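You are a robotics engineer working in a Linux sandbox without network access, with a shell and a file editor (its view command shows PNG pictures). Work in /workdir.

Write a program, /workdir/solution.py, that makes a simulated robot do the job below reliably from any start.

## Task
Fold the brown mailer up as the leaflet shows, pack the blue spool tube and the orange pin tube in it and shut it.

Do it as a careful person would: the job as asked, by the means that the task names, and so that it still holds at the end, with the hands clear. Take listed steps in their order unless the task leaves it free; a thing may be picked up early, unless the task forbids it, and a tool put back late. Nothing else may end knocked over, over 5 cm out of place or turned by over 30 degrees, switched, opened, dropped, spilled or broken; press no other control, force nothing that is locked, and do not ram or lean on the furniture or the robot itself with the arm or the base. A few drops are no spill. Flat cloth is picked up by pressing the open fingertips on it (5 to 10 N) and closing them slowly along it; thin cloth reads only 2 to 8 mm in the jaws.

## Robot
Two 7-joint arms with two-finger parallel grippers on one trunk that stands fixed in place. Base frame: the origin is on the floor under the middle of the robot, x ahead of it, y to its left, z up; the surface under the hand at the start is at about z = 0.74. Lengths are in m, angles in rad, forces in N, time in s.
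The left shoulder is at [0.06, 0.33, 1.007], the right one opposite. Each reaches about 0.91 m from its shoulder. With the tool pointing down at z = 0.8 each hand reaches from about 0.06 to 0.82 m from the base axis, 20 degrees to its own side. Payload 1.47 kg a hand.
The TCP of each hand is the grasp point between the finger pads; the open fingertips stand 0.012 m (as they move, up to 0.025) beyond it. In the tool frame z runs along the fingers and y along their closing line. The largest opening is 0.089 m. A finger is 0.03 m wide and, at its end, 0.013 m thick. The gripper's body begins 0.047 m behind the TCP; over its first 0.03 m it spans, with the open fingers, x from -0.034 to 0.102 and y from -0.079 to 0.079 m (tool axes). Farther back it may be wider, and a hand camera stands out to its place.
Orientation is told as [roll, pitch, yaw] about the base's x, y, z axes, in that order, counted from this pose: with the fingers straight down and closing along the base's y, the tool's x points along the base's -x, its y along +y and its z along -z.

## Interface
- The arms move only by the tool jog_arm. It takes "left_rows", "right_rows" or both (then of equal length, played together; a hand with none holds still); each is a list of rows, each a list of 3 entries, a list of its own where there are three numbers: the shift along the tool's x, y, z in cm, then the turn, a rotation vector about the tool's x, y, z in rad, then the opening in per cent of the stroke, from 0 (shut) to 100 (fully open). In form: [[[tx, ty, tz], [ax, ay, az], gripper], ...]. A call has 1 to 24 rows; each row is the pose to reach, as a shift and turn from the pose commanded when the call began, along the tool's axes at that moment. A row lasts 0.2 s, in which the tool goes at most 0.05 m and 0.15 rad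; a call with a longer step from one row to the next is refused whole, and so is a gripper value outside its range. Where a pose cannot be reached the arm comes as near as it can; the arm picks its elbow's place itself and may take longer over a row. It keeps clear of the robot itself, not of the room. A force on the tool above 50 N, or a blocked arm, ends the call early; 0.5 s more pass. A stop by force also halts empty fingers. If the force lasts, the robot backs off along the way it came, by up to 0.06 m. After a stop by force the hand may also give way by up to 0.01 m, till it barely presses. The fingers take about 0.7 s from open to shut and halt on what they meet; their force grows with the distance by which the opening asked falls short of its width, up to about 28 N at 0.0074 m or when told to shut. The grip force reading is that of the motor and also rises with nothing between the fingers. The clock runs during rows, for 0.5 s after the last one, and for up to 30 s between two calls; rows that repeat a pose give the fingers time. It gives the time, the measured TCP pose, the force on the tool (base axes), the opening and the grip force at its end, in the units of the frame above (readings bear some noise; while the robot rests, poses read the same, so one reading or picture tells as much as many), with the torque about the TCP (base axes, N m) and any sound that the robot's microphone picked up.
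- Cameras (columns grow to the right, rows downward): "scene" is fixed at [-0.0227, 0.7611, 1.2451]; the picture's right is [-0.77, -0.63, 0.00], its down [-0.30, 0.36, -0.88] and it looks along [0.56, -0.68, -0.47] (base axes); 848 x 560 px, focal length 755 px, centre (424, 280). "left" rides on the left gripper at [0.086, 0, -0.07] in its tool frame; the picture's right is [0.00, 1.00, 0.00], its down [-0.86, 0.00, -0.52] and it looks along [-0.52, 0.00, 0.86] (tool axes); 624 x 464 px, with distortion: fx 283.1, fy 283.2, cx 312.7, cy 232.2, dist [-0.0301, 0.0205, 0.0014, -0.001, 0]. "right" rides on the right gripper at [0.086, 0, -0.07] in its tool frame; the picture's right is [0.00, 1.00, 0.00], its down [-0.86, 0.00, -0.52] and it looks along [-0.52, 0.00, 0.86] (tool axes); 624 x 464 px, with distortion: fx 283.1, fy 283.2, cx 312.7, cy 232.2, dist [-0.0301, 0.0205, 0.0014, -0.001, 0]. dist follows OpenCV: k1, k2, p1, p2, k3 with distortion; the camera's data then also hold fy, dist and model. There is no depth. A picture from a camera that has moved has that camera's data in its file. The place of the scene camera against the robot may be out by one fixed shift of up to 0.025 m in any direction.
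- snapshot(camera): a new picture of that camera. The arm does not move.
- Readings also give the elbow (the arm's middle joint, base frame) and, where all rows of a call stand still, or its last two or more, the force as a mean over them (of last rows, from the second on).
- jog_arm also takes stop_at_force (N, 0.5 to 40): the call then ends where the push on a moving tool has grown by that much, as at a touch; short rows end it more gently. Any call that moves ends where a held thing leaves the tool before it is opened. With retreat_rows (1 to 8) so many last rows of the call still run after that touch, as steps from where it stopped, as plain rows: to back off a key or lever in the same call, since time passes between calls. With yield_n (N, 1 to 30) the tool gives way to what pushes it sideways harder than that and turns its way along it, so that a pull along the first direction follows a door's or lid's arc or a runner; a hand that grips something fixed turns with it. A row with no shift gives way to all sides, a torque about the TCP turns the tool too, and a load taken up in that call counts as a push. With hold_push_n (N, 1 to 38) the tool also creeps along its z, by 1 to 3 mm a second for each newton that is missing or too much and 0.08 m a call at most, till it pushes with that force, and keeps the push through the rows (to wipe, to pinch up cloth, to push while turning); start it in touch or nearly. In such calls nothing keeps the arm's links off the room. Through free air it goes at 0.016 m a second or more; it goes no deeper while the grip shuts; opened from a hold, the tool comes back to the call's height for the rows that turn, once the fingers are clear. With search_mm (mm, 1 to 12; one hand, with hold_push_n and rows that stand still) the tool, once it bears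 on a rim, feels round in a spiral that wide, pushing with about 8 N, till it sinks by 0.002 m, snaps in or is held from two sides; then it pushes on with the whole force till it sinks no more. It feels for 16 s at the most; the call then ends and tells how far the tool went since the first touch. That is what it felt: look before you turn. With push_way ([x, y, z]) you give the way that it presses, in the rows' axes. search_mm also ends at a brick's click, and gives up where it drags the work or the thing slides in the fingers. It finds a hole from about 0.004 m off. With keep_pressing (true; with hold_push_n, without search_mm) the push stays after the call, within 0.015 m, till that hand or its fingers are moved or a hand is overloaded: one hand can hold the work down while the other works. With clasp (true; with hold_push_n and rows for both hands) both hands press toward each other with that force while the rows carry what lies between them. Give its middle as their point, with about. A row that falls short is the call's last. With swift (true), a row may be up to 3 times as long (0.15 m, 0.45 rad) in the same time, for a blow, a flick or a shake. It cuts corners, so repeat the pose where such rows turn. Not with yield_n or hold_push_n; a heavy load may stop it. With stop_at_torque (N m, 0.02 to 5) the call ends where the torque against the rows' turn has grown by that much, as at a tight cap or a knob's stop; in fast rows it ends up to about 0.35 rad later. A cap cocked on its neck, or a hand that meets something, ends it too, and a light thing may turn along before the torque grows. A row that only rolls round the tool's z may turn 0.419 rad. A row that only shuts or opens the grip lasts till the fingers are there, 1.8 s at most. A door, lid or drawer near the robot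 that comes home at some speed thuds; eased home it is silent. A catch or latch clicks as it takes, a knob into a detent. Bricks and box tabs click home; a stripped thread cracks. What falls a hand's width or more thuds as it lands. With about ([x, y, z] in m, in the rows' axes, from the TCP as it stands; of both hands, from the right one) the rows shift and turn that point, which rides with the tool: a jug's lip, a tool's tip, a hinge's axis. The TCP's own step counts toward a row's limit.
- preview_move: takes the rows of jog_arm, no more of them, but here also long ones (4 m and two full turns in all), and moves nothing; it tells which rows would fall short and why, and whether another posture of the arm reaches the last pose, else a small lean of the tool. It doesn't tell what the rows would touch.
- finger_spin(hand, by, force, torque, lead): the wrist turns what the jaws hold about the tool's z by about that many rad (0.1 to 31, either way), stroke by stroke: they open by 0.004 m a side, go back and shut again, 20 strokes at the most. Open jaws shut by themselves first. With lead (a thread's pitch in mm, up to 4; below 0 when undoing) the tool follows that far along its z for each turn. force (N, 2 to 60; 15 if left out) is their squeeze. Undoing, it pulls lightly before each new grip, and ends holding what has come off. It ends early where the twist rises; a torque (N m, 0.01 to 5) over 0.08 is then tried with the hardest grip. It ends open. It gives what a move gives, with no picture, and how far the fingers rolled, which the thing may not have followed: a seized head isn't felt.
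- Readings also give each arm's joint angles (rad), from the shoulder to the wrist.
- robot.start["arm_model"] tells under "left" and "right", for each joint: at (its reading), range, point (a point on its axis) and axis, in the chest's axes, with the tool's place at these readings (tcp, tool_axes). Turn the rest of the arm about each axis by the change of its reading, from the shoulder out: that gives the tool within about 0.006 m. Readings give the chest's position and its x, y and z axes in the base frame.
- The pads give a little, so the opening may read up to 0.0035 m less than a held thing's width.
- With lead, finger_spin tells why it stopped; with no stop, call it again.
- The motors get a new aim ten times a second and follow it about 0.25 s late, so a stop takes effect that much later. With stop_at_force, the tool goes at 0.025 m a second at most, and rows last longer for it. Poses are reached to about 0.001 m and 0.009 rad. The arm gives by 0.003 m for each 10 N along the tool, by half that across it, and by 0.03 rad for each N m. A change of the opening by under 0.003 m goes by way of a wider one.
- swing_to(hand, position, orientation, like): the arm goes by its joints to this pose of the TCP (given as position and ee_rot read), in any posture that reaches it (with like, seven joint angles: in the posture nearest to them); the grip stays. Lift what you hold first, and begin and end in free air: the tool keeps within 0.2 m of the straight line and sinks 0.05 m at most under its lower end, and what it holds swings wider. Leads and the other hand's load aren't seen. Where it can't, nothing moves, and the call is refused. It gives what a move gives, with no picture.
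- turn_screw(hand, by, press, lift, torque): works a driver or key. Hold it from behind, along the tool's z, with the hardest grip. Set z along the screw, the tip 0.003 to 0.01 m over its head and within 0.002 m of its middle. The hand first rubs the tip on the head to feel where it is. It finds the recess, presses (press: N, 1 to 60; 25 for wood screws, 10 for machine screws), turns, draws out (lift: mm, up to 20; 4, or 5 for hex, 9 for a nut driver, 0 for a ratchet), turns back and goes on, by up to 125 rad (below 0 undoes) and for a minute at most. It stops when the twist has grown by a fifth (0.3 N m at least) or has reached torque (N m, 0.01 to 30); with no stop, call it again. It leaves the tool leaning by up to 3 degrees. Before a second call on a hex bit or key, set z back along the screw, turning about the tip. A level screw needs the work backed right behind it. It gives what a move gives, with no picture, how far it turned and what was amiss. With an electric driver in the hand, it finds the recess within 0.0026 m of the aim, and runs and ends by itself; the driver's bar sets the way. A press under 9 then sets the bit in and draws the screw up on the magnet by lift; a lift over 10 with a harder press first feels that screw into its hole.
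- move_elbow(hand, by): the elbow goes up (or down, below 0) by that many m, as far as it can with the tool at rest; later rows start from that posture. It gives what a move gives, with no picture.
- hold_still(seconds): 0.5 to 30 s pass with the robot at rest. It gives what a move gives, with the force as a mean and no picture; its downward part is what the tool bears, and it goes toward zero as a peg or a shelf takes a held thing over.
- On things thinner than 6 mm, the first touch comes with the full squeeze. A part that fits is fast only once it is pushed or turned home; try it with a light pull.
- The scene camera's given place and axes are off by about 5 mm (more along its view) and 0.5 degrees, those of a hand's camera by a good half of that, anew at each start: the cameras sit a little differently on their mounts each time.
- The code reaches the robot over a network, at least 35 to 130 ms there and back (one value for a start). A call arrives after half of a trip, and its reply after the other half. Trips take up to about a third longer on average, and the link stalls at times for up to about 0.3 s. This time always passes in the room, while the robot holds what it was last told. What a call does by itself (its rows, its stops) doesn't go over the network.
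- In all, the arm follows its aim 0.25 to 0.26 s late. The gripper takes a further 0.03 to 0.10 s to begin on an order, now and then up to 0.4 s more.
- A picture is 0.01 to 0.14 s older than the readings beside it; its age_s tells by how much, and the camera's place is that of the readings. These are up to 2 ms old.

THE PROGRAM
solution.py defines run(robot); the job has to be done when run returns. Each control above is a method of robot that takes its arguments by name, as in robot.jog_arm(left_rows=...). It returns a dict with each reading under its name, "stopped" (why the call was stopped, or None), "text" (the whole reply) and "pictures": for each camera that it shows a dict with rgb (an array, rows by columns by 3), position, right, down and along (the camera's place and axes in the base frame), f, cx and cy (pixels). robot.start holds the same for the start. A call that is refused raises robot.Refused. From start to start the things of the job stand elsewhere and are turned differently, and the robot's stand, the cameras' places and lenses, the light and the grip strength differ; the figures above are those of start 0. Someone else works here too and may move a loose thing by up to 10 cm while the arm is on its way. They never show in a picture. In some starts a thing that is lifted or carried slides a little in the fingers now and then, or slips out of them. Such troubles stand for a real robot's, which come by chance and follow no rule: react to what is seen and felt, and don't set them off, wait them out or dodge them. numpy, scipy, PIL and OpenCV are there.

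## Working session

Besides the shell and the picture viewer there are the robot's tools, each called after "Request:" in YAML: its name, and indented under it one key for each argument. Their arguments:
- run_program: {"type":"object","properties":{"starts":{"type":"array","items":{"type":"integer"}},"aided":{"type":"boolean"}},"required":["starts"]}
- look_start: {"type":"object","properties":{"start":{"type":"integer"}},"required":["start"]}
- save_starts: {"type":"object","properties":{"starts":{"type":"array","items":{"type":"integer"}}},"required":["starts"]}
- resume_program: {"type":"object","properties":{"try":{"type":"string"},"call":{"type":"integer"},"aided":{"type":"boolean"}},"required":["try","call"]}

Start 0 reads:
t: 0.0
left_position: [0.4717, 0.3933, 0.9835]
left_ee_rot: [0.0, 0.0, 0.0]
left_wrist_force: [0.0, 0.2, 0.6]
left_wrist_torque: [-0.03, 0.02, -0.01]
left_finger_gap: 0.0888
left_grip_force: 0.1
left_joint angles: [-1.159, -0.319, 0.913, 2.185, 0.274, 1.169, 2.761]
left_elbow: [0.07, 0.2588, 1.2937]
right_position: [0.4586, -0.0634, 1.0203]
right_ee_rot: [0.0, 0.0, 0.0]
right_wrist_force: [-0.9, -0.8, 0.4]
right_wrist_torque: [-0.01, -0.02, 0.01]
right_finger_gap: 0.0888
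right_grip_force: 0.1
right_joint angles: [0.492, 0.003, 0.098, 1.883, 0.0, 1.255, -2.552]
right_elbow: [0.1037, -0.3009, 1.2976]
chest position: [0.0001, -0.0001, 1.0071]
chest axes: [[1.0, 0.0004, 0.0], [-0.0004, 1.0, 0.0], [0.0, 0.0, 1.0]]
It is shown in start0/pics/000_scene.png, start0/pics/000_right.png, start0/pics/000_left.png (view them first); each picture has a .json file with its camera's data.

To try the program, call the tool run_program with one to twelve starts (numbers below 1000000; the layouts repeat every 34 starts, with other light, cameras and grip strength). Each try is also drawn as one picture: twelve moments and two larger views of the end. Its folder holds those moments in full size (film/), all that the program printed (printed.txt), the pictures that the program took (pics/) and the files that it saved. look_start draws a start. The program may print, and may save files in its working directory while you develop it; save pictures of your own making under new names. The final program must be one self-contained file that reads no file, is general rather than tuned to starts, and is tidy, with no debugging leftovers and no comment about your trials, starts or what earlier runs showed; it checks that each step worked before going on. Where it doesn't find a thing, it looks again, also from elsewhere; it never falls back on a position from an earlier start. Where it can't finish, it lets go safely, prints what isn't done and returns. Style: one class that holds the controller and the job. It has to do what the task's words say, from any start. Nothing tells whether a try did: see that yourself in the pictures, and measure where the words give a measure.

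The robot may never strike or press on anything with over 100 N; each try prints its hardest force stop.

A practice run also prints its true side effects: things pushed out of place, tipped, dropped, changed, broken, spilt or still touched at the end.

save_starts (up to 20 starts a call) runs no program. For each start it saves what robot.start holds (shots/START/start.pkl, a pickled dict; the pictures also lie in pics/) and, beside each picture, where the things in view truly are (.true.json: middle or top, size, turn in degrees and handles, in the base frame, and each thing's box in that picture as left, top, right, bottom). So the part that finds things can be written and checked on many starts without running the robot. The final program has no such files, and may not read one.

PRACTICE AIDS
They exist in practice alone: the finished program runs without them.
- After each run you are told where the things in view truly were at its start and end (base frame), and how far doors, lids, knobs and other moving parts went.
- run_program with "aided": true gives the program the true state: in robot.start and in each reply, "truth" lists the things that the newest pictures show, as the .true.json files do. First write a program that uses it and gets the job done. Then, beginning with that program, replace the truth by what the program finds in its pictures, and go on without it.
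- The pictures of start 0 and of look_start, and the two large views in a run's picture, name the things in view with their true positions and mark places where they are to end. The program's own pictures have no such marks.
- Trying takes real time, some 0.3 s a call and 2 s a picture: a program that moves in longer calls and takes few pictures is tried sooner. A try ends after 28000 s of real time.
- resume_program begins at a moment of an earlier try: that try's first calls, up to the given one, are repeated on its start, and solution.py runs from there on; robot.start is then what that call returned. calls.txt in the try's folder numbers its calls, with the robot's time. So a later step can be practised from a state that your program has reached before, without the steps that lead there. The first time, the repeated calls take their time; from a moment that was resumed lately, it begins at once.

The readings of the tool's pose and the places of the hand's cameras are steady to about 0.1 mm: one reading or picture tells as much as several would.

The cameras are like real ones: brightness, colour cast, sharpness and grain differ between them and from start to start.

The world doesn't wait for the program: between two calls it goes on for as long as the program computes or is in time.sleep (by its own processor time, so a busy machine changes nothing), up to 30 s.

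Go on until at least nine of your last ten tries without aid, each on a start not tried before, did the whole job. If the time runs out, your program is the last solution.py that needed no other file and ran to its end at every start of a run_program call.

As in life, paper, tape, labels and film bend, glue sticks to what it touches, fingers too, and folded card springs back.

```bash
cd /workdir; ls -laR . | head -50; cat start0/pics/*.json; nproc; free -g; python3 -c "import cv2, scipy, numpy; print(cv2.__version__, scipy.__version__, numpy.__version__)"
```

```text
.:
total 16
drwxr-xr-x  4 agent agent 4096 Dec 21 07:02 .
drwxr-xr-x 22 root  root  4096 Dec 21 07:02 ..
drwxr-xr-x  2 agent agent 4096 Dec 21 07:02 pics
drwxr-xr-x  3 agent agent 4096 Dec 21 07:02 start0

./pics:
total 8
drwxr-xr-x 2 agent agent 4096 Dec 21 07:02 .
drwxr-xr-x 4 agent agent 4096 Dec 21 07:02 ..

./start0:
total 12
drwxr-xr-x 3 agent agent 4096 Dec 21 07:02 .
drwxr-xr-x 4 agent agent 4096 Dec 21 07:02 ..
drwxr-xr-x 2 agent agent 4096 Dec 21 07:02 pics

./start0/pics:
total 1260
drwxr-xr-x 2 agent agent   4096 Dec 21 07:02 .
drwxr-xr-x 3 agent agent   4096 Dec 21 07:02 ..
-rw-r--r-- 1 agent agent    272 Jan  1  1970 000_left.json
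-rw-r--r-- 1 agent agent 341103 Jan  1  1970 000_left.png
-rw-r--r-- 1 agent agent    273 Jan  1  1970 000_right.json
-rw-r--r-- 1 agent agent 344527 Jan  1  1970 000_right.png
-rw-r--r-- 1 agent agent    198 Jan  1  1970 000_scene.json
-rw-r--r-- 1 agent agent 573922 Jan  1  1970 000_scene.png
{"position": [0.3846, 0.393, 1.0524], "right": [0.0006, 1.0, 0.0007], "down": [0.8567, -0.0008, 0.5159], "along": [0.5159, 0.0003, -0.8567], "f": 283.1, "cx": 312.7, "cy": 232.2, "fy": 283.2, "dist": [-0.0301, 0.0205, 0.0014, -0.001, 0], "model": "radial", "age_s": 0.046}{"position": [0.3713, -0.0639, 1.0894], "right": [0.0003, 1.0, 0.001], "down": [0.8568, -0.0007, 0.5157], "along": [0.5157, 0.0008, -0.8568], "f": 283.1, "cx": 312.7, "cy": 232.2, "fy": 283.2, "dist": [-0.0301, 0.0205, 0.0014, -0.001, 0], "model": "radial", "age_s": 0.052}{"position": [-0.0227, 0.7611, 1.2451], "right": [-0.773, -0.6344, 0.0], "down": [-0.2995, 0.365, -0.8815], "along": [0.5592, -0.6815, -0.4721], "f": 754.6, "cx": 424.0, "cy": 280.0, "age_s": 0.059}2
               total        used        free      shared  buff/cache   available
Mem:               3           0           3           0           0           3
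Swap:              0           0           0
4.12.0 1.16.1 2.3.5
```

View /workdir/start0/pics/000_scene.png

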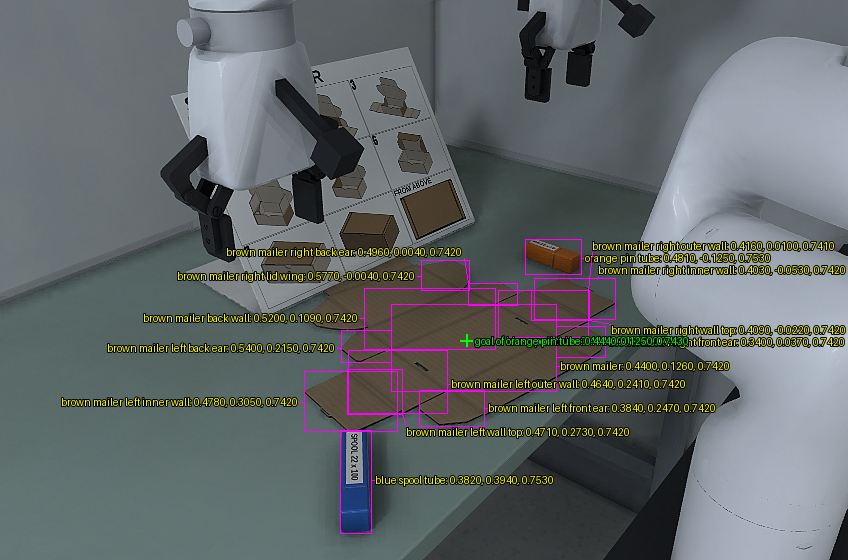

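View /workdir/start0/pics/000_right.png

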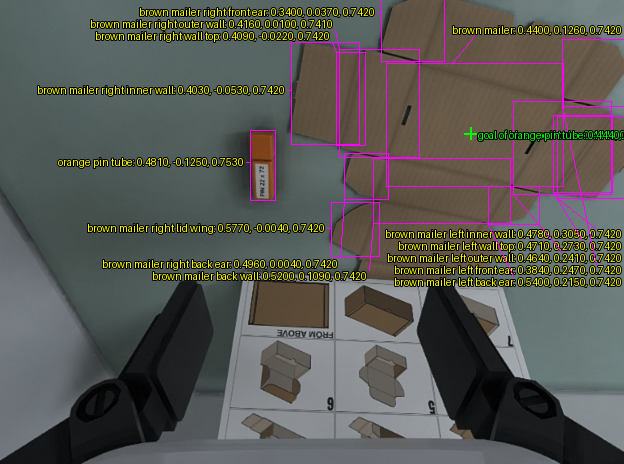

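View /workdir/start0/pics/000_left.png

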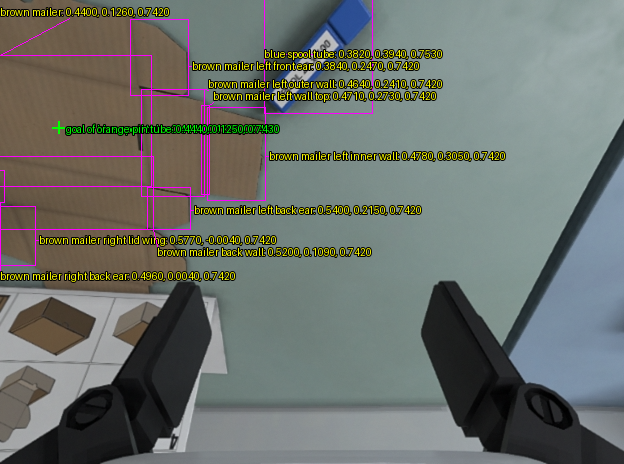

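Request:
save_starts:
  starts: [0,1,2,3,4,5,6,7,8,9,10,11,12,13,14,15,16,17,18,19]

```text
shots/0: start.pkl, pics/000_scene.true.json, pics/000_right.true.json, pics/000_left.true.json
shots/1: start.pkl, pics/000_scene.true.json, pics/000_right.true.json, pics/000_left.true.json
shots/2: start.pkl, pics/000_scene.true.json, pics/000_right.true.json, pics/000_left.true.json
shots/3: start.pkl, pics/000_scene.true.json, pics/000_right.true.json, pics/000_left.true.json
shots/4: start.pkl, pics/000_scene.true.json, pics/000_right.true.json, pics/000_left.true.json
shots/5: start.pkl, pics/000_scene.true.json, pics/000_right.true.json, pics/000_left.true.json
shots/6: start.pkl, pics/000_scene.true.json, pics/000_right.true.json, pics/000_left.true.json
shots/7: start.pkl, pics/000_scene.true.json, pics/000_right.true.json, pics/000_left.true.json
shots/8: start.pkl, pics/000_scene.true.json, pics/000_right.true.json, pics/000_left.true.json
shots/9: start.pkl, pics/000_scene.true.json, pics/000_right.true.json, pics/000_left.true.json
shots/10: start.pkl, pics/000_scene.true.json, pics/000_right.true.json, pics/000_left.true.json
shots/11: start.pkl, pics/000_scene.true.json, pics/000_right.true.json, pics/000_left.true.json
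shots/12: start.pkl, pics/000_scene.true.json, pics/000_right.true.json, pics/000_left.true.json
shots/13: start.pkl, pics/000_scene.true.json, pics/000_right.true.json, pics/000_left.true.json
shots/14: start.pkl, pics/000_scene.true.json, pics/000_right.true.json, pics/000_left.true.json
shots/15: start.pkl, pics/000_scene.true.json, pics/000_right.true.json, pics/000_left.true.json
shots/16: start.pkl, pics/000_scene.true.json, pics/000_right.true.json, pics/000_left.true.json
shots/17: start.pkl, pics/000_scene.true.json, pics/000_right.true.json, pics/000_left.true.json
shots/18: start.pkl, pics/000_scene.true.json, pics/000_right.true.json, pics/000_left.true.json
shots/19: start.pkl, pics/000_scene.true.json, pics/000_right.true.json, pics/000_left.true.json
```

```bash
cd /workdir; ls shots/0 shots/0/pics; python3 -c "
import json,pickle
for c in ['scene','right','left']:
    d=json.load(open(f'shots/0/pics/000_{c}.true.json'))
    print(c)
    if isinstance(d,list):
        for x in d: print('  ',x)
    else: print(d)
s=pickle.load(open('shots/0/start.pkl','rb'))
for k,v in s.items():
    if k!='pictures': print(k, v)
"
```

```text
shots/0:
pics
start.pkl

shots/0/pics:
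000_left.json
000_left.png
000_left.true.json
000_right.json
000_right.png
000_right.true.json
000_scene.json
000_scene.png
000_scene.true.json
scene
{'time_s': 0.0, 'things': [{'name': 'brown mailer', 'centre': [0.44, 0.126, 0.742], 'size': [0.176, 0.103, 0.003], 'yaw': -102.0, 'tilt': 0, 'foot_top_z': [0.74, 0.744], 'box': [391, 304, 556, 391]}, {'name': 'blue spool tube', 'centre': [0.382, 0.394, 0.753], 'size': [0.11, 0.026, 0.026], 'yaw': 134.0, 'tilt': 0, 'foot_top_z': [0.74, 0.766], 'box': [340, 430, 371, 533]}, {'name': 'brown mailer inside', 'top': [0.444, 0.125, 0.743], 'size': [0.132, 0.076], 'yaw': -102.0}, {'name': 'orange pin tube', 'centre': [0.481, -0.125, 0.753], 'size': [0.082, 0.026, 0.026], 'yaw': 177.0, 'tilt': 0, 'foot_top_z': [0.74, 0.766], 'box': [525, 239, 581, 274]}, {'name': 'brown mailer left inner wall', 'centre': [0.478, 0.305, 0.742], 'handles': [[0.482, 0.326, 0.742]], 'moves': 'turns', 'axis': [0.98, -0.2, 0.0], 'pivot': [0.472, 0.277, 0.742], 'now': 0.1, 'shut_open': [90.0, 0.0], 'box': [304, 371, 397, 431]}, {'name': 'brown mailer left wall top', 'centre': [0.471, 0.273, 0.742], 'moves': 'turns', 'axis': [0.98, -0.2, 0.0], 'pivot': [0.47, 0.27, 0.742], 'now': -0.2, 'shut_open': [90.0, 0.0], 'box': [347, 369, 402, 414]}, {'name': 'brown mailer right inner wall', 'centre': [0.403, -0.053, 0.742], 'handles': [[0.399, -0.074, 0.742]], 'moves': 'turns', 'axis': [-0.98, 0.2, 0.0], 'pivot': [0.409, -0.025, 0.742], 'now': 0.1, 'shut_open': [90.0, 0.0], 'box': [534, 278, 615, 319]}, {'name': 'brown mailer left outer wall', 'centre': [0.464, 0.241, 0.742], 'moves': 'turns', 'axis': [0.98, -0.2, 0.0], 'pivot': [0.458, 0.212, 0.742], 'now': -0.4, 'shut_open': [90.0, 0.0], 'box': [348, 350, 447, 413]}, {'name': 'brown mailer right wall top', 'centre':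 [0.409, -0.022, 0.742], 'moves': 'turns', 'axis': [-0.98, 0.2, 0.0], 'pivot': [0.41, -0.018, 0.742], 'now': 0.1, 'shut_open': [90.0, 0.0], 'box': [531, 290, 589, 320]}, {'name': 'brown mailer right back ear', 'centre': [0.496, 0.004, 0.742], 'handles': [[0.489, -0.012, 0.742]], 'moves': 'turns', 'axis': [-0.98, 0.2, 0.0], 'pivot': [0.503, 0.026, 0.741], 'now': 0.8, 'shut_open': [90.0, 0.0], 'box': [468, 283, 517, 305]}, {'name': 'brown mailer right outer wall', 'centre': [0.416, 0.01, 0.741], 'moves': 'turns', 'axis': [-0.98, 0.2, 0.0], 'pivot': [0.422, 0.039, 0.741], 'now': 0.4, 'shut_open': [90.0, 0.0], 'box': [498, 290, 588, 337]}, {'name': 'brown mailer left front ear', 'centre': [0.384, 0.247, 0.742], 'handles': [[0.392, 0.263, 0.742]], 'moves': 'turns', 'axis': [0.98, -0.2, 0.0], 'pivot': [0.378, 0.226, 0.742], 'now': -0.0, 'shut_open': [90.0, 0.0], 'box': [419, 390, 484, 426]}, {'name': 'brown mailer left back ear', 'centre': [0.54, 0.215, 0.742], 'handles': [[0.54, 0.232, 0.742]], 'moves': 'turns', 'axis': [0.98, -0.2, 0.0], 'pivot': [0.538, 0.192, 0.742], 'now': -0.0, 'shut_open': [90.0, 0.0], 'box': [341, 330, 391, 362]}, {'name': 'brown mailer right lid wing', 'centre': [0.577, -0.004, 0.742], 'handles': [[0.583, -0.026, 0.742]], 'moves': 'turns', 'axis': [-0.98, 0.2, -0.01], 'pivot': [0.58, 0.018, 0.742], 'now': 0.5, 'shut_open': [90.0, 0.0], 'box': [421, 260, 469, 290]}, {'name': 'brown mailer right front ear', 'centre': [0.34, 0.037, 0.742], 'handles': [[0.341, 0.019, 0.742]], 'moves': 'turns', 'axis': [-0.98, 0.2, 0.0], 'pivot': [0.343, 0.059, 0.742], 'now': 0.6, 'shut_open': [90.0, 0.0], 'box': [556, 326, 605, 357]}, {'name': 'brown mailer back wall', 'centre': [0.52, 0.109, 0.742], 'moves': 'turns', 'axis': [-0.2, -0.98, 0.0], 'pivot': [0.491, 0.115, 0.742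], 'now': -0.0, 'shut_open': [90.0, 0.0], 'box': [364, 288, 495, 349]}]}
right
{'time_s': 0.0, 'things': [{'name': 'brown mailer', 'centre': [0.44, 0.126, 0.742], 'size': [0.176, 0.103, 0.003], 'yaw': -102.0, 'tilt': 0, 'foot_top_z': [0.74, 0.744], 'box': [386, 63, 563, 186]}, {'name': 'blue spool tube', 'centre': [0.382, 0.394, 0.753], 'size': [0.11, 0.026, 0.026], 'yaw': 134.0, 'tilt': 0, 'foot_top_z': [0.74, 0.766]}, {'name': 'brown mailer inside', 'top': [0.444, 0.125, 0.743], 'size': [0.132, 0.076], 'yaw': -102.0}, {'name': 'orange pin tube', 'centre': [0.481, -0.125, 0.753], 'size': [0.082, 0.026, 0.026], 'yaw': 177.0, 'tilt': 0, 'foot_top_z': [0.74, 0.766], 'box': [250, 130, 275, 200]}, {'name': 'brown mailer left inner wall', 'centre': [0.478, 0.305, 0.742], 'handles': [[0.482, 0.326, 0.742]], 'moves': 'turns', 'axis': [0.98, -0.2, 0.0], 'pivot': [0.472, 0.277, 0.742], 'now': 0.1, 'shut_open': [90.0, 0.0], 'box': [557, 116, 633, 198]}, {'name': 'brown mailer left wall top', 'centre': [0.471, 0.273, 0.742], 'moves': 'turns', 'axis': [0.98, -0.2, 0.0], 'pivot': [0.47, 0.27, 0.742], 'now': -0.2, 'shut_open': [90.0, 0.0], 'box': [553, 115, 612, 192]}, {'name': 'brown mailer right inner wall', 'centre': [0.403, -0.053, 0.742], 'handles': [[0.399, -0.074, 0.742]], 'moves': 'turns', 'axis': [-0.98, 0.2, 0.0], 'pivot': [0.409, -0.025, 0.742], 'now': 0.1, 'shut_open': [90.0, 0.0], 'box': [291, 42, 359, 144]}, {'name': 'brown mailer left outer wall', 'centre': [0.464, 0.241, 0.742], 'moves': 'turns', 'axis': [0.98, -0.2, 0.0], 'pivot': [0.458, 0.212, 0.742], 'now': -0.4, 'shut_open': [90.0, 0.0], 'box': [513, 101, 611, 194]}, {'name': 'brown mailer right wall top', 'centre': [0.409, -0.022, 0.742], 'moves': 'turns', 'axis': [-0.98, 0.2, 0.0], 'pivot': [0.41, -0.018, 0.742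], 'now': 0.1, 'shut_open': [90.0, 0.0], 'box': [336, 52, 365, 145]}, {'name': 'brown mailer right back ear', 'centre': [0.496, 0.004, 0.742], 'handles': [[0.489, -0.012, 0.742]], 'moves': 'turns', 'axis': [-0.98, 0.2, 0.0], 'pivot': [0.503, 0.026, 0.741], 'now': 0.8, 'shut_open': [90.0, 0.0], 'box': [344, 153, 388, 199]}, {'name': 'brown mailer right outer wall', 'centre': [0.416, 0.01, 0.741], 'moves': 'turns', 'axis': [-0.98, 0.2, 0.0], 'pivot': [0.422, 0.039, 0.741], 'now': 0.4, 'shut_open': [90.0, 0.0], 'box': [339, 49, 419, 157]}, {'name': 'brown mailer left front ear', 'centre': [0.384, 0.247, 0.742], 'handles': [[0.392, 0.263, 0.742]], 'moves': 'turns', 'axis': [0.98, -0.2, 0.0], 'pivot': [0.378, 0.226, 0.742], 'now': -0.0, 'shut_open': [90.0, 0.0], 'box': [562, 39, 630, 106]}, {'name': 'brown mailer left back ear', 'centre': [0.54, 0.215, 0.742], 'handles': [[0.54, 0.232, 0.742]], 'moves': 'turns', 'axis': [0.98, -0.2, 0.0], 'pivot': [0.538, 0.192, 0.742], 'now': -0.0, 'shut_open': [90.0, 0.0], 'box': [488, 186, 539, 224]}, {'name': 'brown mailer right lid wing', 'centre': [0.577, -0.004, 0.742], 'handles': [[0.583, -0.026, 0.742]], 'moves': 'turns', 'axis': [-0.98, 0.2, -0.01], 'pivot': [0.58, 0.018, 0.742], 'now': 0.5, 'shut_open': [90.0, 0.0], 'box': [331, 202, 379, 256]}, {'name': 'brown mailer right front ear', 'centre': [0.34, 0.037, 0.742], 'handles': [[0.341, 0.019, 0.742]], 'moves': 'turns', 'axis': [-0.98, 0.2, 0.0], 'pivot': [0.343, 0.059, 0.742], 'now': 0.6, 'shut_open': [90.0, 0.0], 'box': [381, -1, 444, 61]}, {'name': 'brown mailer back wall', 'centre': [0.52, 0.109, 0.742], 'moves': 'turns', 'axis': [-0.2, -0.98, 0.0], 'pivot': [0.491, 0.115, 0.742], 'now': -0.0, 'shut_open': [90.0, 0.0], 'box': [373, 158, 510, 223]}]}
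left
{'time_s': 0.0, 'things': [{'name': 'brown mailer', 'centre': [0.44, 0.126, 0.742], 'size': [0.176, 0.103, 0.003], 'yaw': -102.0, 'tilt': 0, 'foot_top_z': [0.74, 0.744], 'box': [-12, 55, 151, 186]}, {'name': 'blue spool tube', 'centre': [0.382, 0.394, 0.753], 'size': [0.11, 0.026, 0.026], 'yaw': 134.0, 'tilt': 0, 'foot_top_z': [0.74, 0.766], 'box': [264, -1, 372, 113]}, {'name': 'brown mailer inside', 'top': [0.444, 0.125, 0.743], 'size': [0.132, 0.076], 'yaw': -102.0}, {'name': 'orange pin tube', 'centre': [0.481, -0.125, 0.753], 'size': [0.082, 0.026, 0.026], 'yaw': 177.0, 'tilt': 0, 'foot_top_z': [0.74, 0.766]}, {'name': 'brown mailer left inner wall', 'centre': [0.478, 0.305, 0.742], 'handles': [[0.482, 0.326, 0.742]], 'moves': 'turns', 'axis': [0.98, -0.2, 0.0], 'pivot': [0.472, 0.277, 0.742], 'now': 0.1, 'shut_open': [90.0, 0.0], 'box': [207, 107, 265, 200]}, {'name': 'brown mailer left wall top', 'centre': [0.471, 0.273, 0.742], 'moves': 'turns', 'axis': [0.98, -0.2, 0.0], 'pivot': [0.47, 0.27, 0.742], 'now': -0.2, 'shut_open': [90.0, 0.0], 'box': [201, 105, 209, 194]}, {'name': 'brown mailer right inner wall', 'centre': [0.403, -0.053, 0.742], 'handles': [[0.399, -0.074, 0.742]], 'moves': 'turns', 'axis': [-0.98, 0.2, 0.0], 'pivot': [0.409, -0.025, 0.742], 'now': 0.1, 'shut_open': [90.0, 0.0]}, {'name': 'brown mailer left outer wall', 'centre': [0.464, 0.241, 0.742], 'moves': 'turns', 'axis': [0.98, -0.2, 0.0], 'pivot': [0.458, 0.212, 0.742], 'now': -0.4, 'shut_open': [90.0, 0.0], 'box': [141, 89, 204, 196]}, {'name': 'brown mailer right wall top', 'centre': [0.409, -0.022, 0.742], 'moves': 'turns', 'axis': [-0.98, 0.2, 0.0], 'pivot': [0.41, -0.018, 0.742], 'now': 0.1, 'shut_open': [90.0, 0.0]}, {'name': 'brown mailer right back ear', 'centre': [0.496, 0.004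, 0.742], 'handles': [[0.489, -0.012, 0.742]], 'moves': 'turns', 'axis': [-0.98, 0.2, 0.0], 'pivot': [0.503, 0.026, 0.741], 'now': 0.8, 'shut_open': [90.0, 0.0], 'box': [-9, 170, 4, 202]}, {'name': 'brown mailer right outer wall', 'centre': [0.416, 0.01, 0.741], 'moves': 'turns', 'axis': [-0.98, 0.2, 0.0], 'pivot': [0.422, 0.039, 0.741], 'now': 0.4, 'shut_open': [90.0, 0.0]}, {'name': 'brown mailer left front ear', 'centre': [0.384, 0.247, 0.742], 'handles': [[0.392, 0.263, 0.742]], 'moves': 'turns', 'axis': [0.98, -0.2, 0.0], 'pivot': [0.378, 0.226, 0.742], 'now': -0.0, 'shut_open': [90.0, 0.0], 'box': [130, 19, 188, 95]}, {'name': 'brown mailer left back ear', 'centre': [0.54, 0.215, 0.742], 'handles': [[0.54, 0.232, 0.742]], 'moves': 'turns', 'axis': [0.98, -0.2, 0.0], 'pivot': [0.538, 0.192, 0.742], 'now': -0.0, 'shut_open': [90.0, 0.0], 'box': [147, 187, 190, 229]}, {'name': 'brown mailer right lid wing', 'centre': [0.577, -0.004, 0.742], 'handles': [[0.583, -0.026, 0.742]], 'moves': 'turns', 'axis': [-0.98, 0.2, -0.01], 'pivot': [0.58, 0.018, 0.742], 'now': 0.5, 'shut_open': [90.0, 0.0], 'box': [-9, 206, 35, 265]}, {'name': 'brown mailer right front ear', 'centre': [0.34, 0.037, 0.742], 'handles': [[0.341, 0.019, 0.742]], 'moves': 'turns', 'axis': [-0.98, 0.2, 0.0], 'pivot': [0.343, 0.059, 0.742], 'now': 0.6, 'shut_open': [90.0, 0.0]}, {'name': 'brown mailer back wall', 'centre': [0.52, 0.109, 0.742], 'moves': 'turns', 'axis': [-0.2, -0.98, 0.0], 'pivot': [0.491, 0.115, 0.742], 'now': -0.0, 'shut_open': [90.0, 0.0], 'box': [-9, 156, 153, 229]}]}
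stopped None
text t: 0.0
left_position: [0.4717, 0.3933, 0.9835]
left_ee_rot: [0.0, 0.0, 0.0]
left_wrist_force: [0.0, 0.2, 0.6]
left_wrist_torque: [-0.03, 0.02, -0.01]
left_finger_gap: 0.0888
left_grip_force: 0.1
left_joint angles: [-1.159, -0.319, 0.913, 2.185, 0.274, 1.169, 2.761]
left_elbow: [0.07, 0.2588, 1.2937]
right_position: [0.4586, -0.0634, 1.0203]
right_ee_rot: [0.0, 0.0, 0.0]
right_wrist_force: [-0.9, -0.8, 0.4]
right_wrist_torque: [-0.01, -0.02, 0.01]
right_finger_gap: 0.0888
right_grip_force: 0.1
right_joint angles: [0.492, 0.003, 0.098, 1.883, 0.0, 1.255, -2.552]
right_elbow: [0.1037, -0.3009, 1.2976]
chest position: [0.0001, -0.0001, 1.0071]
chest axes: [[1.0, 0.0004, 0.0], [-0.0004, 1.0, 0.0], [0.0, 0.0, 1.0]]
t 0.0
left_position [0.4717, 0.3933, 0.9835]
left_ee_rot [0.0, 0.0, 0.0]
left_wrist_force [0.0, 0.2, 0.6]
left_wrist_torque [-0.03, 0.02, -0.01]
left_finger_gap 0.0888
left_grip_force 0.1
left_joint angles [-1.159, -0.319, 0.913, 2.185, 0.274, 1.169, 2.761]
left_elbow [0.07, 0.2588, 1.2937]
right_position [0.4586, -0.0634, 1.0203]
right_ee_rot [0.0, 0.0, 0.0]
right_wrist_force [-0.9, -0.8, 0.4]
right_wrist_torque [-0.01, -0.02, 0.01]
right_finger_gap 0.0888
right_grip_force 0.1
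right_joint angles [0.492, 0.003, 0.098, 1.883, 0.0, 1.255, -2.552]
right_elbow [0.1037, -0.3009, 1.2976]
chest position [0.0001, -0.0001, 1.0071]
chest axes [[1.0, 0.0004, 0.0], [-0.0004, 1.0, 0.0], [0.0, 0.0, 1.0]]
arm_model {'left': {'at': [-1.1589, -0.31992, 0.91368, 2.18515, 0.27437, 1.16972, 2.76181], 'range': [[-3.05433, 3.05433], [-2.02458, 2.05949], [-3.05433, 3.05433], [-0.05236, 3.15905], [-3.05433, 3.05433], [-1.65806, 3.10669], [-3.05433, 3.05433]], 'point': [[0.06, 0.33, 0.0], [0.06, 0.33, 0.0], [0.0231, 0.2456, 0.2781], [0.0734, 0.2568, 0.2882], [0.4011, 0.365, 0.2233], [0.4011, 0.365, 0.2233], [0.4717, 0.3932, 0.1263]], 'axis': [[0.0, 0.0, -1.0], [-0.9163, 0.4004, 0.0], [0.1259, 0.2882, -0.9493], [-0.2588, 0.9333, 0.249], [-0.8552, -0.3413, 0.3901], [-0.3708, 0.9287, -0.0004], [-0.0005, 0.0003, 1.0]], 'slides': [False, False, False, False, False, False, False], 'tcp': [0.4718, 0.3931, -0.0235], 'tool_axes': [[-1.0, -0.0001, -0.0005], [-0.0001, 1.0, -0.0003], [0.0005, -0.0003, -1.0]]}, 'right': {'at': [0.49253, 0.00401, 0.09721, 1.88321, -0.00052, 1.25437, -2.55219], 'range': [[-3.05433, 3.05433], [-2.02458, 2.05949], [-3.05433, 3.05433], [-0.05236, 3.15905], [-3.05433, 3.05433], [-1.65806, 3.10669], [-3.05433, 3.05433]], 'point': [[0.06, -0.33, 0.0], [0.06, -0.33, 0.0], [0.061, -0.3294, 0.293], [0.1047, -0.3002, 0.2928], [0.3952, -0.1058, 0.2599], [0.3952, -0.1058, 0.2599], [0.4584, -0.0636, 0.1629]], 'axis': [[0.0, 0.0, 1.0], [-0.4728, 0.8812, 0.0], [0.0036, 0.0019, 1.0], [-0.5561, 0.8311, 0.0004], [0.7898, 0.5286, -0.3111], [-0.5562, 0.831, -0.0001], [0.0001, -0.0001, -1.0]], 'slides': [False, False, False, False, False, False, False], 'tcp': [0.4584, -0.0636, 0.0131], 'tool_axes': [[-1.0, -0.0004, -0.0001], [-0.0004, 1.0, -0.0001], [0.0001, -0.0001, -1.0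]]}}
```

Request:
save_starts:
  starts: [20,21,22,23,24,25,26,27,28,29,30,31,32,33]

```text
shots/20: start.pkl, pics/000_scene.true.json, pics/000_right.true.json, pics/000_left.true.json
shots/21: start.pkl, pics/000_scene.true.json, pics/000_right.true.json, pics/000_left.true.json
shots/22: start.pkl, pics/000_scene.true.json, pics/000_right.true.json, pics/000_left.true.json
shots/23: start.pkl, pics/000_scene.true.json, pics/000_right.true.json, pics/000_left.true.json
shots/24: start.pkl, pics/000_scene.true.json, pics/000_right.true.json, pics/000_left.true.json
shots/25: start.pkl, pics/000_scene.true.json, pics/000_right.true.json, pics/000_left.true.json
shots/26: start.pkl, pics/000_scene.true.json, pics/000_right.true.json, pics/000_left.true.json
shots/27: start.pkl, pics/000_scene.true.json, pics/000_right.true.json, pics/000_left.true.json
shots/28: start.pkl, pics/000_scene.true.json, pics/000_right.true.json, pics/000_left.true.json
shots/29: start.pkl, pics/000_scene.true.json, pics/000_right.true.json, pics/000_left.true.json
shots/30: start.pkl, pics/000_scene.true.json, pics/000_right.true.json, pics/000_left.true.json
shots/31: start.pkl, pics/000_scene.true.json, pics/000_right.true.json, pics/000_left.true.json
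shots/32: start.pkl, pics/000_scene.true.json, pics/000_right.true.json, pics/000_left.true.json
shots/33: start.pkl, pics/000_scene.true.json, pics/000_right.true.json, pics/000_left.true.json
```

```bash
cd /workdir; python3 -c "
import json,pickle
for i in range(34):
    T={}
    for c in ['scene','right','left']:
        d=json.load(open(f'shots/{i}/pics/000_{c}.true.json'))
        for x in d['things']: T[x['name']]=x
    s=pickle.load(open(f'shots/{i}/start.pkl','rb'))
    m=T['brown mailer'];b=T.get('blue spool tube');o=T.get('orange pin tube')
    print(i,m['centre'],m['size'],m['yaw'],'| B',b and (b['centre'],b['size'],b['yaw']),'| O',o and (o['centre'],o['size'],o['yaw']),len(T))
"
python3 -c "
import json,pickle
names={}
for i in range(34):
    T={}
    for c in ['scene','right','left']:
        d=json.load(open(f'shots/{i}/pics/000_{c}.true.json'))
        for x in d['things']: T[x['name']]=x
    for n in T: names[n]=names.get(n,0)+1
    s=pickle.load(open(f'shots/{i}/start.pkl','rb'))
    print(i,s['left_position'],s['right_position'],s['left_ee_rot'],s['right_ee_rot'],s['pictures']['scene']['position'],s['chest position'])
print(names)
"
mkdir -p view; python3 -c "
import cv2,numpy as np
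ims=[cv2.resize(cv2.imread(f'shots/{i}/pics/000_scene.png'),(565,373)) for i in range(12)]
cv2.imwrite('view/m.png',np.vstack([np.hstack(ims[i*3:i*3+3]) for i in range(4)]))
"
```

```text
0 [0.44, 0.126, 0.742] [0.176, 0.103, 0.003] -102.0 | B ([0.382, 0.394, 0.753], [0.11, 0.026, 0.026], 134.0) | O ([0.481, -0.125, 0.753], [0.082, 0.026, 0.026], 177.0) 16
1 [0.478, 0.058, 0.741] [0.176, 0.103, 0.003] -120.0 | B ([0.525, 0.263, 0.753], [0.11, 0.026, 0.026], -127.0) | O ([0.496, -0.29, 0.753], [0.082, 0.026, 0.026], -79.0) 16
2 [0.578, 0.021, 0.741] [0.176, 0.103, 0.003] -50.0 | B ([0.564, 0.268, 0.753], [0.11, 0.026, 0.026], 165.0) | O ([0.512, -0.318, 0.753], [0.082, 0.026, 0.026], 107.0) 16
3 [0.614, -0.039, 0.741] [0.176, 0.103, 0.003] -122.0 | B ([0.547, 0.287, 0.753], [0.11, 0.026, 0.026], 88.0) | O ([0.614, -0.266, 0.753], [0.082, 0.026, 0.026], -28.0) 16
4 [0.564, 0.262, 0.741] [0.176, 0.103, 0.003] 161.0 | B ([0.487, 0.524, 0.753], [0.11, 0.026, 0.026], -145.0) | O ([0.438, -0.202, 0.753], [0.082, 0.026, 0.026], -101.0) 16
5 [0.593, 0.072, 0.741] [0.176, 0.103, 0.003] -49.0 | B ([0.541, 0.472, 0.753], [0.11, 0.026, 0.026], 179.0) | O ([0.418, -0.264, 0.753], [0.082, 0.026, 0.026], -50.0) 14
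6 [0.608, 0.113, 0.741] [0.176, 0.103, 0.003] -74.0 | B ([0.63, 0.321, 0.753], [0.11, 0.026, 0.026], 95.0) | O ([0.758, -0.18, 0.753], [0.082, 0.026, 0.026], -105.0) 16
7 [0.572, -0.056, 0.741] [0.176, 0.103, 0.003] -115.0 | B ([0.535, 0.307, 0.753], [0.11, 0.026, 0.026], 25.0) | O ([0.474, -0.337, 0.753], [0.082, 0.026, 0.026], 138.0) 16
8 [0.561, -0.095, 0.741] [0.176, 0.103, 0.003] 25.0 | B ([0.448, 0.246, 0.753], [0.11, 0.026, 0.026], -50.0) | O ([0.449, -0.422, 0.753], [0.082, 0.026, 0.026], 174.0) 16
9 [0.602, -0.084, 0.741] [0.176, 0.103, 0.003] -53.0 | B ([0.602, 0.279, 0.753], [0.11, 0.026, 0.026], 77.0) | O ([0.768, -0.426, 0.753], [0.082, 0.026, 0.026], 138.0) 16
10 [0.656, 0.181, 0.741] [0.176, 0.103, 0.003] 157.0 | B ([0.611, 0.512, 0.753], [0.11, 0.026, 0.026], 26.0) | O ([0.542, -0.298, 0.753], [0.082, 0.026, 0.026], -39.0) 15
11 [0.57, -0.183, 0.741] [0.176, 0.103, 0.003] -107.0 | B ([0.511, 0.041, 0.753], [0.11, 0.026, 0.026], 95.0) | O ([0.619, -0.406, 0.753], [0.082, 0.026, 0.026], 29.0) 16
12 [0.595, -0.025, 0.741] [0.176, 0.103, 0.003] -135.0 | B ([0.417, 0.175, 0.753], [0.11, 0.026, 0.026], 112.0) | O ([0.519, -0.293, 0.753], [0.082, 0.026, 0.026], -111.0) 16
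13 [0.589, 0.041, 0.741] [0.176, 0.103, 0.003] -144.0 | B ([0.534, 0.408, 0.753], [0.11, 0.026, 0.026], -89.0) | O ([0.501, -0.247, 0.753], [0.082, 0.026, 0.026], 63.0) 15
14 [0.492, -0.027, 0.742] [0.176, 0.103, 0.003] -88.0 | B ([0.482, 0.264, 0.753], [0.11, 0.026, 0.026], 66.0) | O ([0.416, -0.441, 0.753], [0.082, 0.026, 0.026], 117.0) 16
15 [0.458, 0.203, 0.741] [0.176, 0.103, 0.003] -125.0 | B ([0.544, 0.433, 0.753], [0.11, 0.026, 0.026], -149.0) | O ([0.483, -0.143, 0.753], [0.082, 0.026, 0.026], -25.0) 16
16 [0.547, 0.001, 0.741] [0.176, 0.103, 0.003] -35.0 | B ([0.531, 0.357, 0.753], [0.11, 0.026, 0.026], 9.0) | O ([0.361, -0.089, 0.753], [0.082, 0.026, 0.026], -127.0) 16
17 [0.519, 0.142, 0.741] [0.176, 0.103, 0.003] -104.0 | B ([0.427, 0.309, 0.753], [0.11, 0.026, 0.026], 46.0) | O ([0.622, -0.138, 0.753], [0.082, 0.026, 0.026], 121.0) 16
18 [0.524, -0.006, 0.741] [0.176, 0.103, 0.003] -11.0 | B ([0.476, 0.33, 0.753], [0.11, 0.026, 0.026], -106.0) | O ([0.413, -0.321, 0.753], [0.082, 0.026, 0.026], -159.0) 16
19 [0.553, 0.042, 0.741] [0.176, 0.103, 0.003] -106.0 | B ([0.466, 0.258, 0.753], [0.11, 0.026, 0.026], 15.0) | O ([0.441, -0.249, 0.753], [0.082, 0.026, 0.026], -149.0) 16
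20 [0.602, -0.105, 0.741] [0.176, 0.103, 0.003] -59.0 | B ([0.622, 0.266, 0.753], [0.11, 0.026, 0.026], -70.0) | O ([0.817, -0.208, 0.753], [0.082, 0.026, 0.026], -99.0) 16
21 [0.603, 0.148, 0.741] [0.176, 0.103, 0.003] -121.0 | B ([0.545, 0.383, 0.753], [0.11, 0.026, 0.026], -23.0) | O ([0.663, -0.263, 0.753], [0.082, 0.026, 0.026], -72.0) 11
22 [0.474, 0.183, 0.742] [0.176, 0.103, 0.003] -119.0 | B ([0.413, 0.409, 0.753], [0.11, 0.026, 0.026], -59.0) | O ([0.483, -0.335, 0.753], [0.082, 0.026, 0.026], -20.0) 16
23 [0.577, 0.02, 0.741] [0.176, 0.103, 0.003] -33.0 | B ([0.769, 0.309, 0.753], [0.11, 0.026, 0.026], -18.0) | O ([0.539, -0.253, 0.753], [0.082, 0.026, 0.026], 92.0) 11
24 [0.544, -0.059, 0.741] [0.176, 0.103, 0.003] -97.0 | B ([0.507, 0.253, 0.753], [0.11, 0.026, 0.026], 137.0) | O ([0.635, -0.27, 0.753], [0.082, 0.026, 0.026], -138.0) 11
25 [0.514, -0.014, 0.741] [0.176, 0.103, 0.003] -81.0 | B ([0.513, 0.349, 0.753], [0.11, 0.026, 0.026], -176.0) | O ([0.488, -0.274, 0.753], [0.082, 0.026, 0.026], 28.0) 16
26 [0.616, 0.004, 0.741] [0.176, 0.103, 0.003] -95.0 | B ([0.562, 0.285, 0.753], [0.11, 0.026, 0.026], 141.0) | O ([0.714, -0.231, 0.753], [0.082, 0.026, 0.026], 136.0) 11
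27 [0.463, -0.039, 0.741] [0.176, 0.103, 0.003] -99.0 | B ([0.458, 0.308, 0.753], [0.11, 0.026, 0.026], -50.0) | O ([0.499, -0.283, 0.753], [0.082, 0.026, 0.026], 155.0) 16
28 [0.528, -0.059, 0.741] [0.176, 0.103, 0.003] -67.0 | B ([0.518, 0.22, 0.753], [0.11, 0.026, 0.026], 68.0) | O ([0.419, -0.251, 0.753], [0.082, 0.026, 0.026], -115.0) 16
29 [0.626, 0.236, 0.742] [0.176, 0.103, 0.003] -102.0 | B ([0.531, 0.398, 0.753], [0.11, 0.026, 0.026], -97.0) | O ([0.65, -0.179, 0.753], [0.082, 0.026, 0.026], -54.0) 16
30 [0.532, -0.004, 0.741] [0.176, 0.103, 0.003] -140.0 | B ([0.527, 0.352, 0.753], [0.11, 0.026, 0.026], -156.0) | O ([0.691, -0.275, 0.753], [0.082, 0.026, 0.026], -79.0) 16
31 [0.619, -0.083, 0.741] [0.176, 0.103, 0.003] -109.0 | B ([0.697, 0.319, 0.753], [0.11, 0.026, 0.026], -22.0) | O ([0.635, -0.432, 0.753], [0.082, 0.026, 0.026], 119.0) 16
32 [0.605, 0.007, 0.741] [0.176, 0.103, 0.003] -35.0 | B ([0.444, 0.287, 0.753], [0.11, 0.026, 0.026], -159.0) | O ([0.618, -0.157, 0.753], [0.082, 0.026, 0.026], -39.0) 14
33 [0.605, 0.014, 0.741] [0.176, 0.103, 0.003] -96.0 | B ([0.789, 0.292, 0.753], [0.11, 0.026, 0.026], -19.0) | O ([0.718, -0.217, 0.753], [0.082, 0.026, 0.026], 21.0) 12
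0 [0.4717, 0.3933, 0.9835] [0.4586, -0.0634, 1.0203] [0.0, 0.0, 0.0] [0.0, 0.0, 0.0] [-0.0227  0.7611  1.2451] [0.0001, -0.0001, 1.0071]
1 [0.4853, 0.223, 1.0073] [0.4252, -0.1826, 1.007] [0.0, -0.002, 0.002] [0.0, 0.0, 0.002] [0.2883 0.7482 1.2011] [0.0001, 0.0001, 1.0071]
2 [0.4136, 0.2078, 1.0494] [0.4277, -0.1767, 1.0141] [0.0, 0.0, 0.0] [0.0, 0.0, 0.0] [0.4589 0.7854 1.0513] [-0.0, -0.0001, 1.0069]
3 [0.5444, 0.2128, 0.9933] [0.4206, -0.1934, 1.0303] [0.0, -0.002, 0.002] [0.0, 0.0, 0.002] [-0.0296  1.0051  1.1987] [0.0001, -0.0001, 1.0068]
4 [0.441, 0.465, 1.0236] [0.4611, 0.0375, 1.0173] [0.0, 0.0, 0.0] [0.0, 0.0, 0.0] [0.1961 0.978  1.1812] [0.0002, -0.0001, 1.0069]
5 [0.3879, 0.2524, 1.0662] [0.3826, -0.0843, 1.0714] [0.0, 0.0, 0.002] [0.0, 0.0, 0.0] [0.242  0.9256 1.2016] [-0.0001, -0.0, 1.007]
6 [0.4564, 0.2354, 1.0015] [0.5718, -0.1981, 0.9833] [0.0, 0.0, 0.002] [0.0, 0.0, 0.0] [0.1959 0.7152 1.0801] [0.0, -0.0001, 1.0069]
7 [0.4446, 0.128, 1.0333] [0.4074, -0.2194, 1.0643] [0.0, 0.0, 0.0] [0.0, 0.0, 0.0] [0.0627 0.7081 1.1833] [0.0, 0.0001, 1.007]
8 [0.4388, 0.147, 0.9849] [0.3782, -0.2671, 1.0825] [0.0, 0.0, 0.0] [0.0, -0.002, 0.0] [-0.0531  1.0096  1.2322] [-0.0001, -0.0003, 1.007]
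9 [0.4529, 0.0952, 1.0133] [0.2484, -0.5553, 0.9754] [0.0, 0.0, 0.002] [0.0, 0.0, 0.0] [0.0747 0.6515 1.2731] [0.0001, -0.0, 1.007]
10 [0.3774, 0.268, 1.0824] [0.4552, -0.0842, 1.0441] [0.0, 0.0, 0.0] [0.0, 0.0, 0.0] [0.2881 0.9369 1.1668] [0.0, -0.0, 1.0069]
11 [0.3896, 0.0376, 1.0824] [0.4446, -0.4034, 1.0463] [0.0, 0.0, 0.0] [0.0, 0.0, 0.0] [0.4378 0.6151 1.1616] [-0.0002, 0.0001, 1.0067]
12 [0.4421, 0.1362, 1.0586] [0.4298, -0.1714, 1.0169] [0.0, 0.0, 0.0] [0.0, 0.0, 0.0] [0.0683 0.6246 1.2023] [0.0001, -0.0001, 1.007]
13 [0.3888, 0.2509, 1.0822] [0.4316, -0.167, 1.0239] [0.0, 0.0, 0.0] [0.0, 0.0, 0.0] [0.1552 0.8528 1.1034] [-0.0, -0.0, 1.0071]
14 [0.4316, 0.167, 1.0057] [0.39, -0.2489, 1.0828] [0.0, 0.0, 0.0] [0.0, -0.002, 0.0] [0.2487 0.7555 1.1907] [0.0002, -0.0001, 1.0068]
15 [0.4085, 0.344, 1.0582] [0.4623, 0.0237, 1.0484] [0.0, 0.0, 0.0] [0.0, 0.0, 0.0] [0.1036 0.8596 1.0292] [-0.0001, -0.0001, 1.0069]
16 [0.4736, 0.2471, 1.0199] [0.4672, -0.192, 0.9944] [0.0, -0.002, 0.001] [0.0, 0.0, 0.0] [-0.0454  0.7209  1.1225] [-0.0001, 0.0001, 1.0069]
17 [0.4042, 0.3491, 1.0664] [0.4574, -0.0718, 0.9915] [-0.002, -0.002, 0.0] [0.0, 0.0, 0.0] [-0.      0.6551  1.1911] [-0.0, 0.0, 1.0069]
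18 [0.4733, 0.2478, 0.9994] [0.5787, -0.2863, 1.0093] [0.0, -0.002, 0.002] [0.0, 0.0, 0.0] [0.0129 0.767  1.0705] [-0.0002, 0.0001, 1.0068]
19 [0.4645, 0.2641, 0.9767] [0.3749, -0.113, 1.0738] [0.0, -0.002, 0.002] [0.0, 0.0, 0.0] [0.2293 0.7458 1.1946] [-0.0001, 0.0, 1.0071]
20 [0.4512, 0.1033, 0.9945] [0.4121, -0.2106, 1.0223] [0.0, 0.0, 0.002] [0.0, 0.0, 0.0] [0.4423 0.7676 1.2462] [-0.0001, -0.0, 1.0069]
21 [0.3624, 0.2879, 1.0825] [0.3735, -0.1182, 1.0808] [0.0, 0.0, 0.002] [0.0, 0.0, 0.0] [0.1558 0.7256 1.2048] [0.0001, -0.0001, 1.0071]
22 [0.3764, 0.2693, 1.0784] [0.4907, -0.0224, 1.0092] [0.0, 0.0, 0.0] [0.0, 0.0, 0.0] [0.3143 0.8994 1.2664] [0.0, 0.0, 1.007]
23 [0.3422, 0.6141, 1.0671] [0.377, -0.1065, 1.0755] [0.0, 0.0, 0.0] [0.0, 0.0, 0.0] [0.2383 1.0375 1.0928] [0.0, -0.0, 1.0071]
24 [0.4355, 0.1567, 1.0677] [0.2607, -0.5444, 1.0384] [0.0, 0.0, 0.0] [0.0, 0.0, 0.0] [0.2781 0.7815 1.0494] [-0.0, 0.0001, 1.007]
25 [0.5682, 0.2564, 0.9833] [0.4291, -0.1731, 1.0394] [0.0, -0.002, 0.002] [0.0, 0.0, 0.0] [0.1717 0.7747 1.1324] [-0.0, 0.0003, 1.007]
26 [0.4202, 0.1939, 1.0495] [0.2792, -0.5256, 1.0615] [0.0, 0.0, 0.0] [0.0, 0.0, 0.0] [-0.2524  0.8312  1.3245] [-0.0001, -0.0002, 1.0072]
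27 [0.4377, 0.1506, 0.9987] [0.5831, -0.3122, 0.9837] [0.0, 0.0, 0.0] [0.0, -0.002, 0.0] [-0.0047  0.6458  1.163 ] [-0.0, 0.0, 1.007]
28 [0.4358, 0.1555, 1.0138] [0.429, -0.1744, 1.0782] [0.0, 0.0, 0.0] [0.0, -0.002, 0.0] [0.4763 0.8207 1.0329] [-0.0002, -0.0, 1.007]
29 [0.437, 0.307, 1.0076] [0.4624, -0.0154, 1.0748] [0.0, 0.0, 0.0] [0.0, 0.0, 0.0] [0.3209 0.8669 1.2674] [-0.0, 0.0002, 1.0071]
30 [0.421, 0.1925, 1.0092] [0.2794, -0.5253, 1.0459] [0.0, 0.0, 0.0] [0.0, 0.0, 0.0] [0.0755 0.7332 1.1762] [0.0, 0.0, 1.007]
31 [0.4523, 0.0988, 1.0359] [0.4153, -0.2041, 1.0285] [0.0, 0.0, 0.0] [0.0, 0.0, 0.0] [0.1206 0.578  1.2014] [-0.0, -0.0001, 1.007]
32 [0.4051, 0.2241, 1.0475] [0.4195, -0.1953, 1.0773] [0.0, 0.0, 0.0] [0.0, 0.0, 0.0] [0.3397 0.8045 1.2519] [-0.0, 0.0001, 1.0069]
33 [0.343, 0.6132, 0.9878] [0.4345, -0.1604, 1.0513] [0.0, 0.0, 0.0] [0.0, -0.002, 0.0] [0.2445 1.0288 1.0809] [0.0, -0.0001, 1.007]
{'brown mailer': 34, 'blue spool tube': 34, 'brown mailer inside': 34, 'orange pin tube': 34, 'brown mailer left inner wall': 27, 'brown mailer left wall top': 28, 'brown mailer right inner wall': 25, 'brown mailer left outer wall': 28, 'brown mailer right wall top': 26, 'brown mailer right back ear': 21, 'brown mailer right outer wall': 29, 'brown mailer left front ear': 31, 'brown mailer left back ear': 26, 'brown mailer right lid wing': 14, 'brown mailer right front ear': 30, 'brown mailer back wall': 28, 'brown mailer front wall': 31, 'brown mailer left lid wing': 14, 'brown mailer tuck flap': 8, 'brown mailer lid': 11, 'leaflet': 1}
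```

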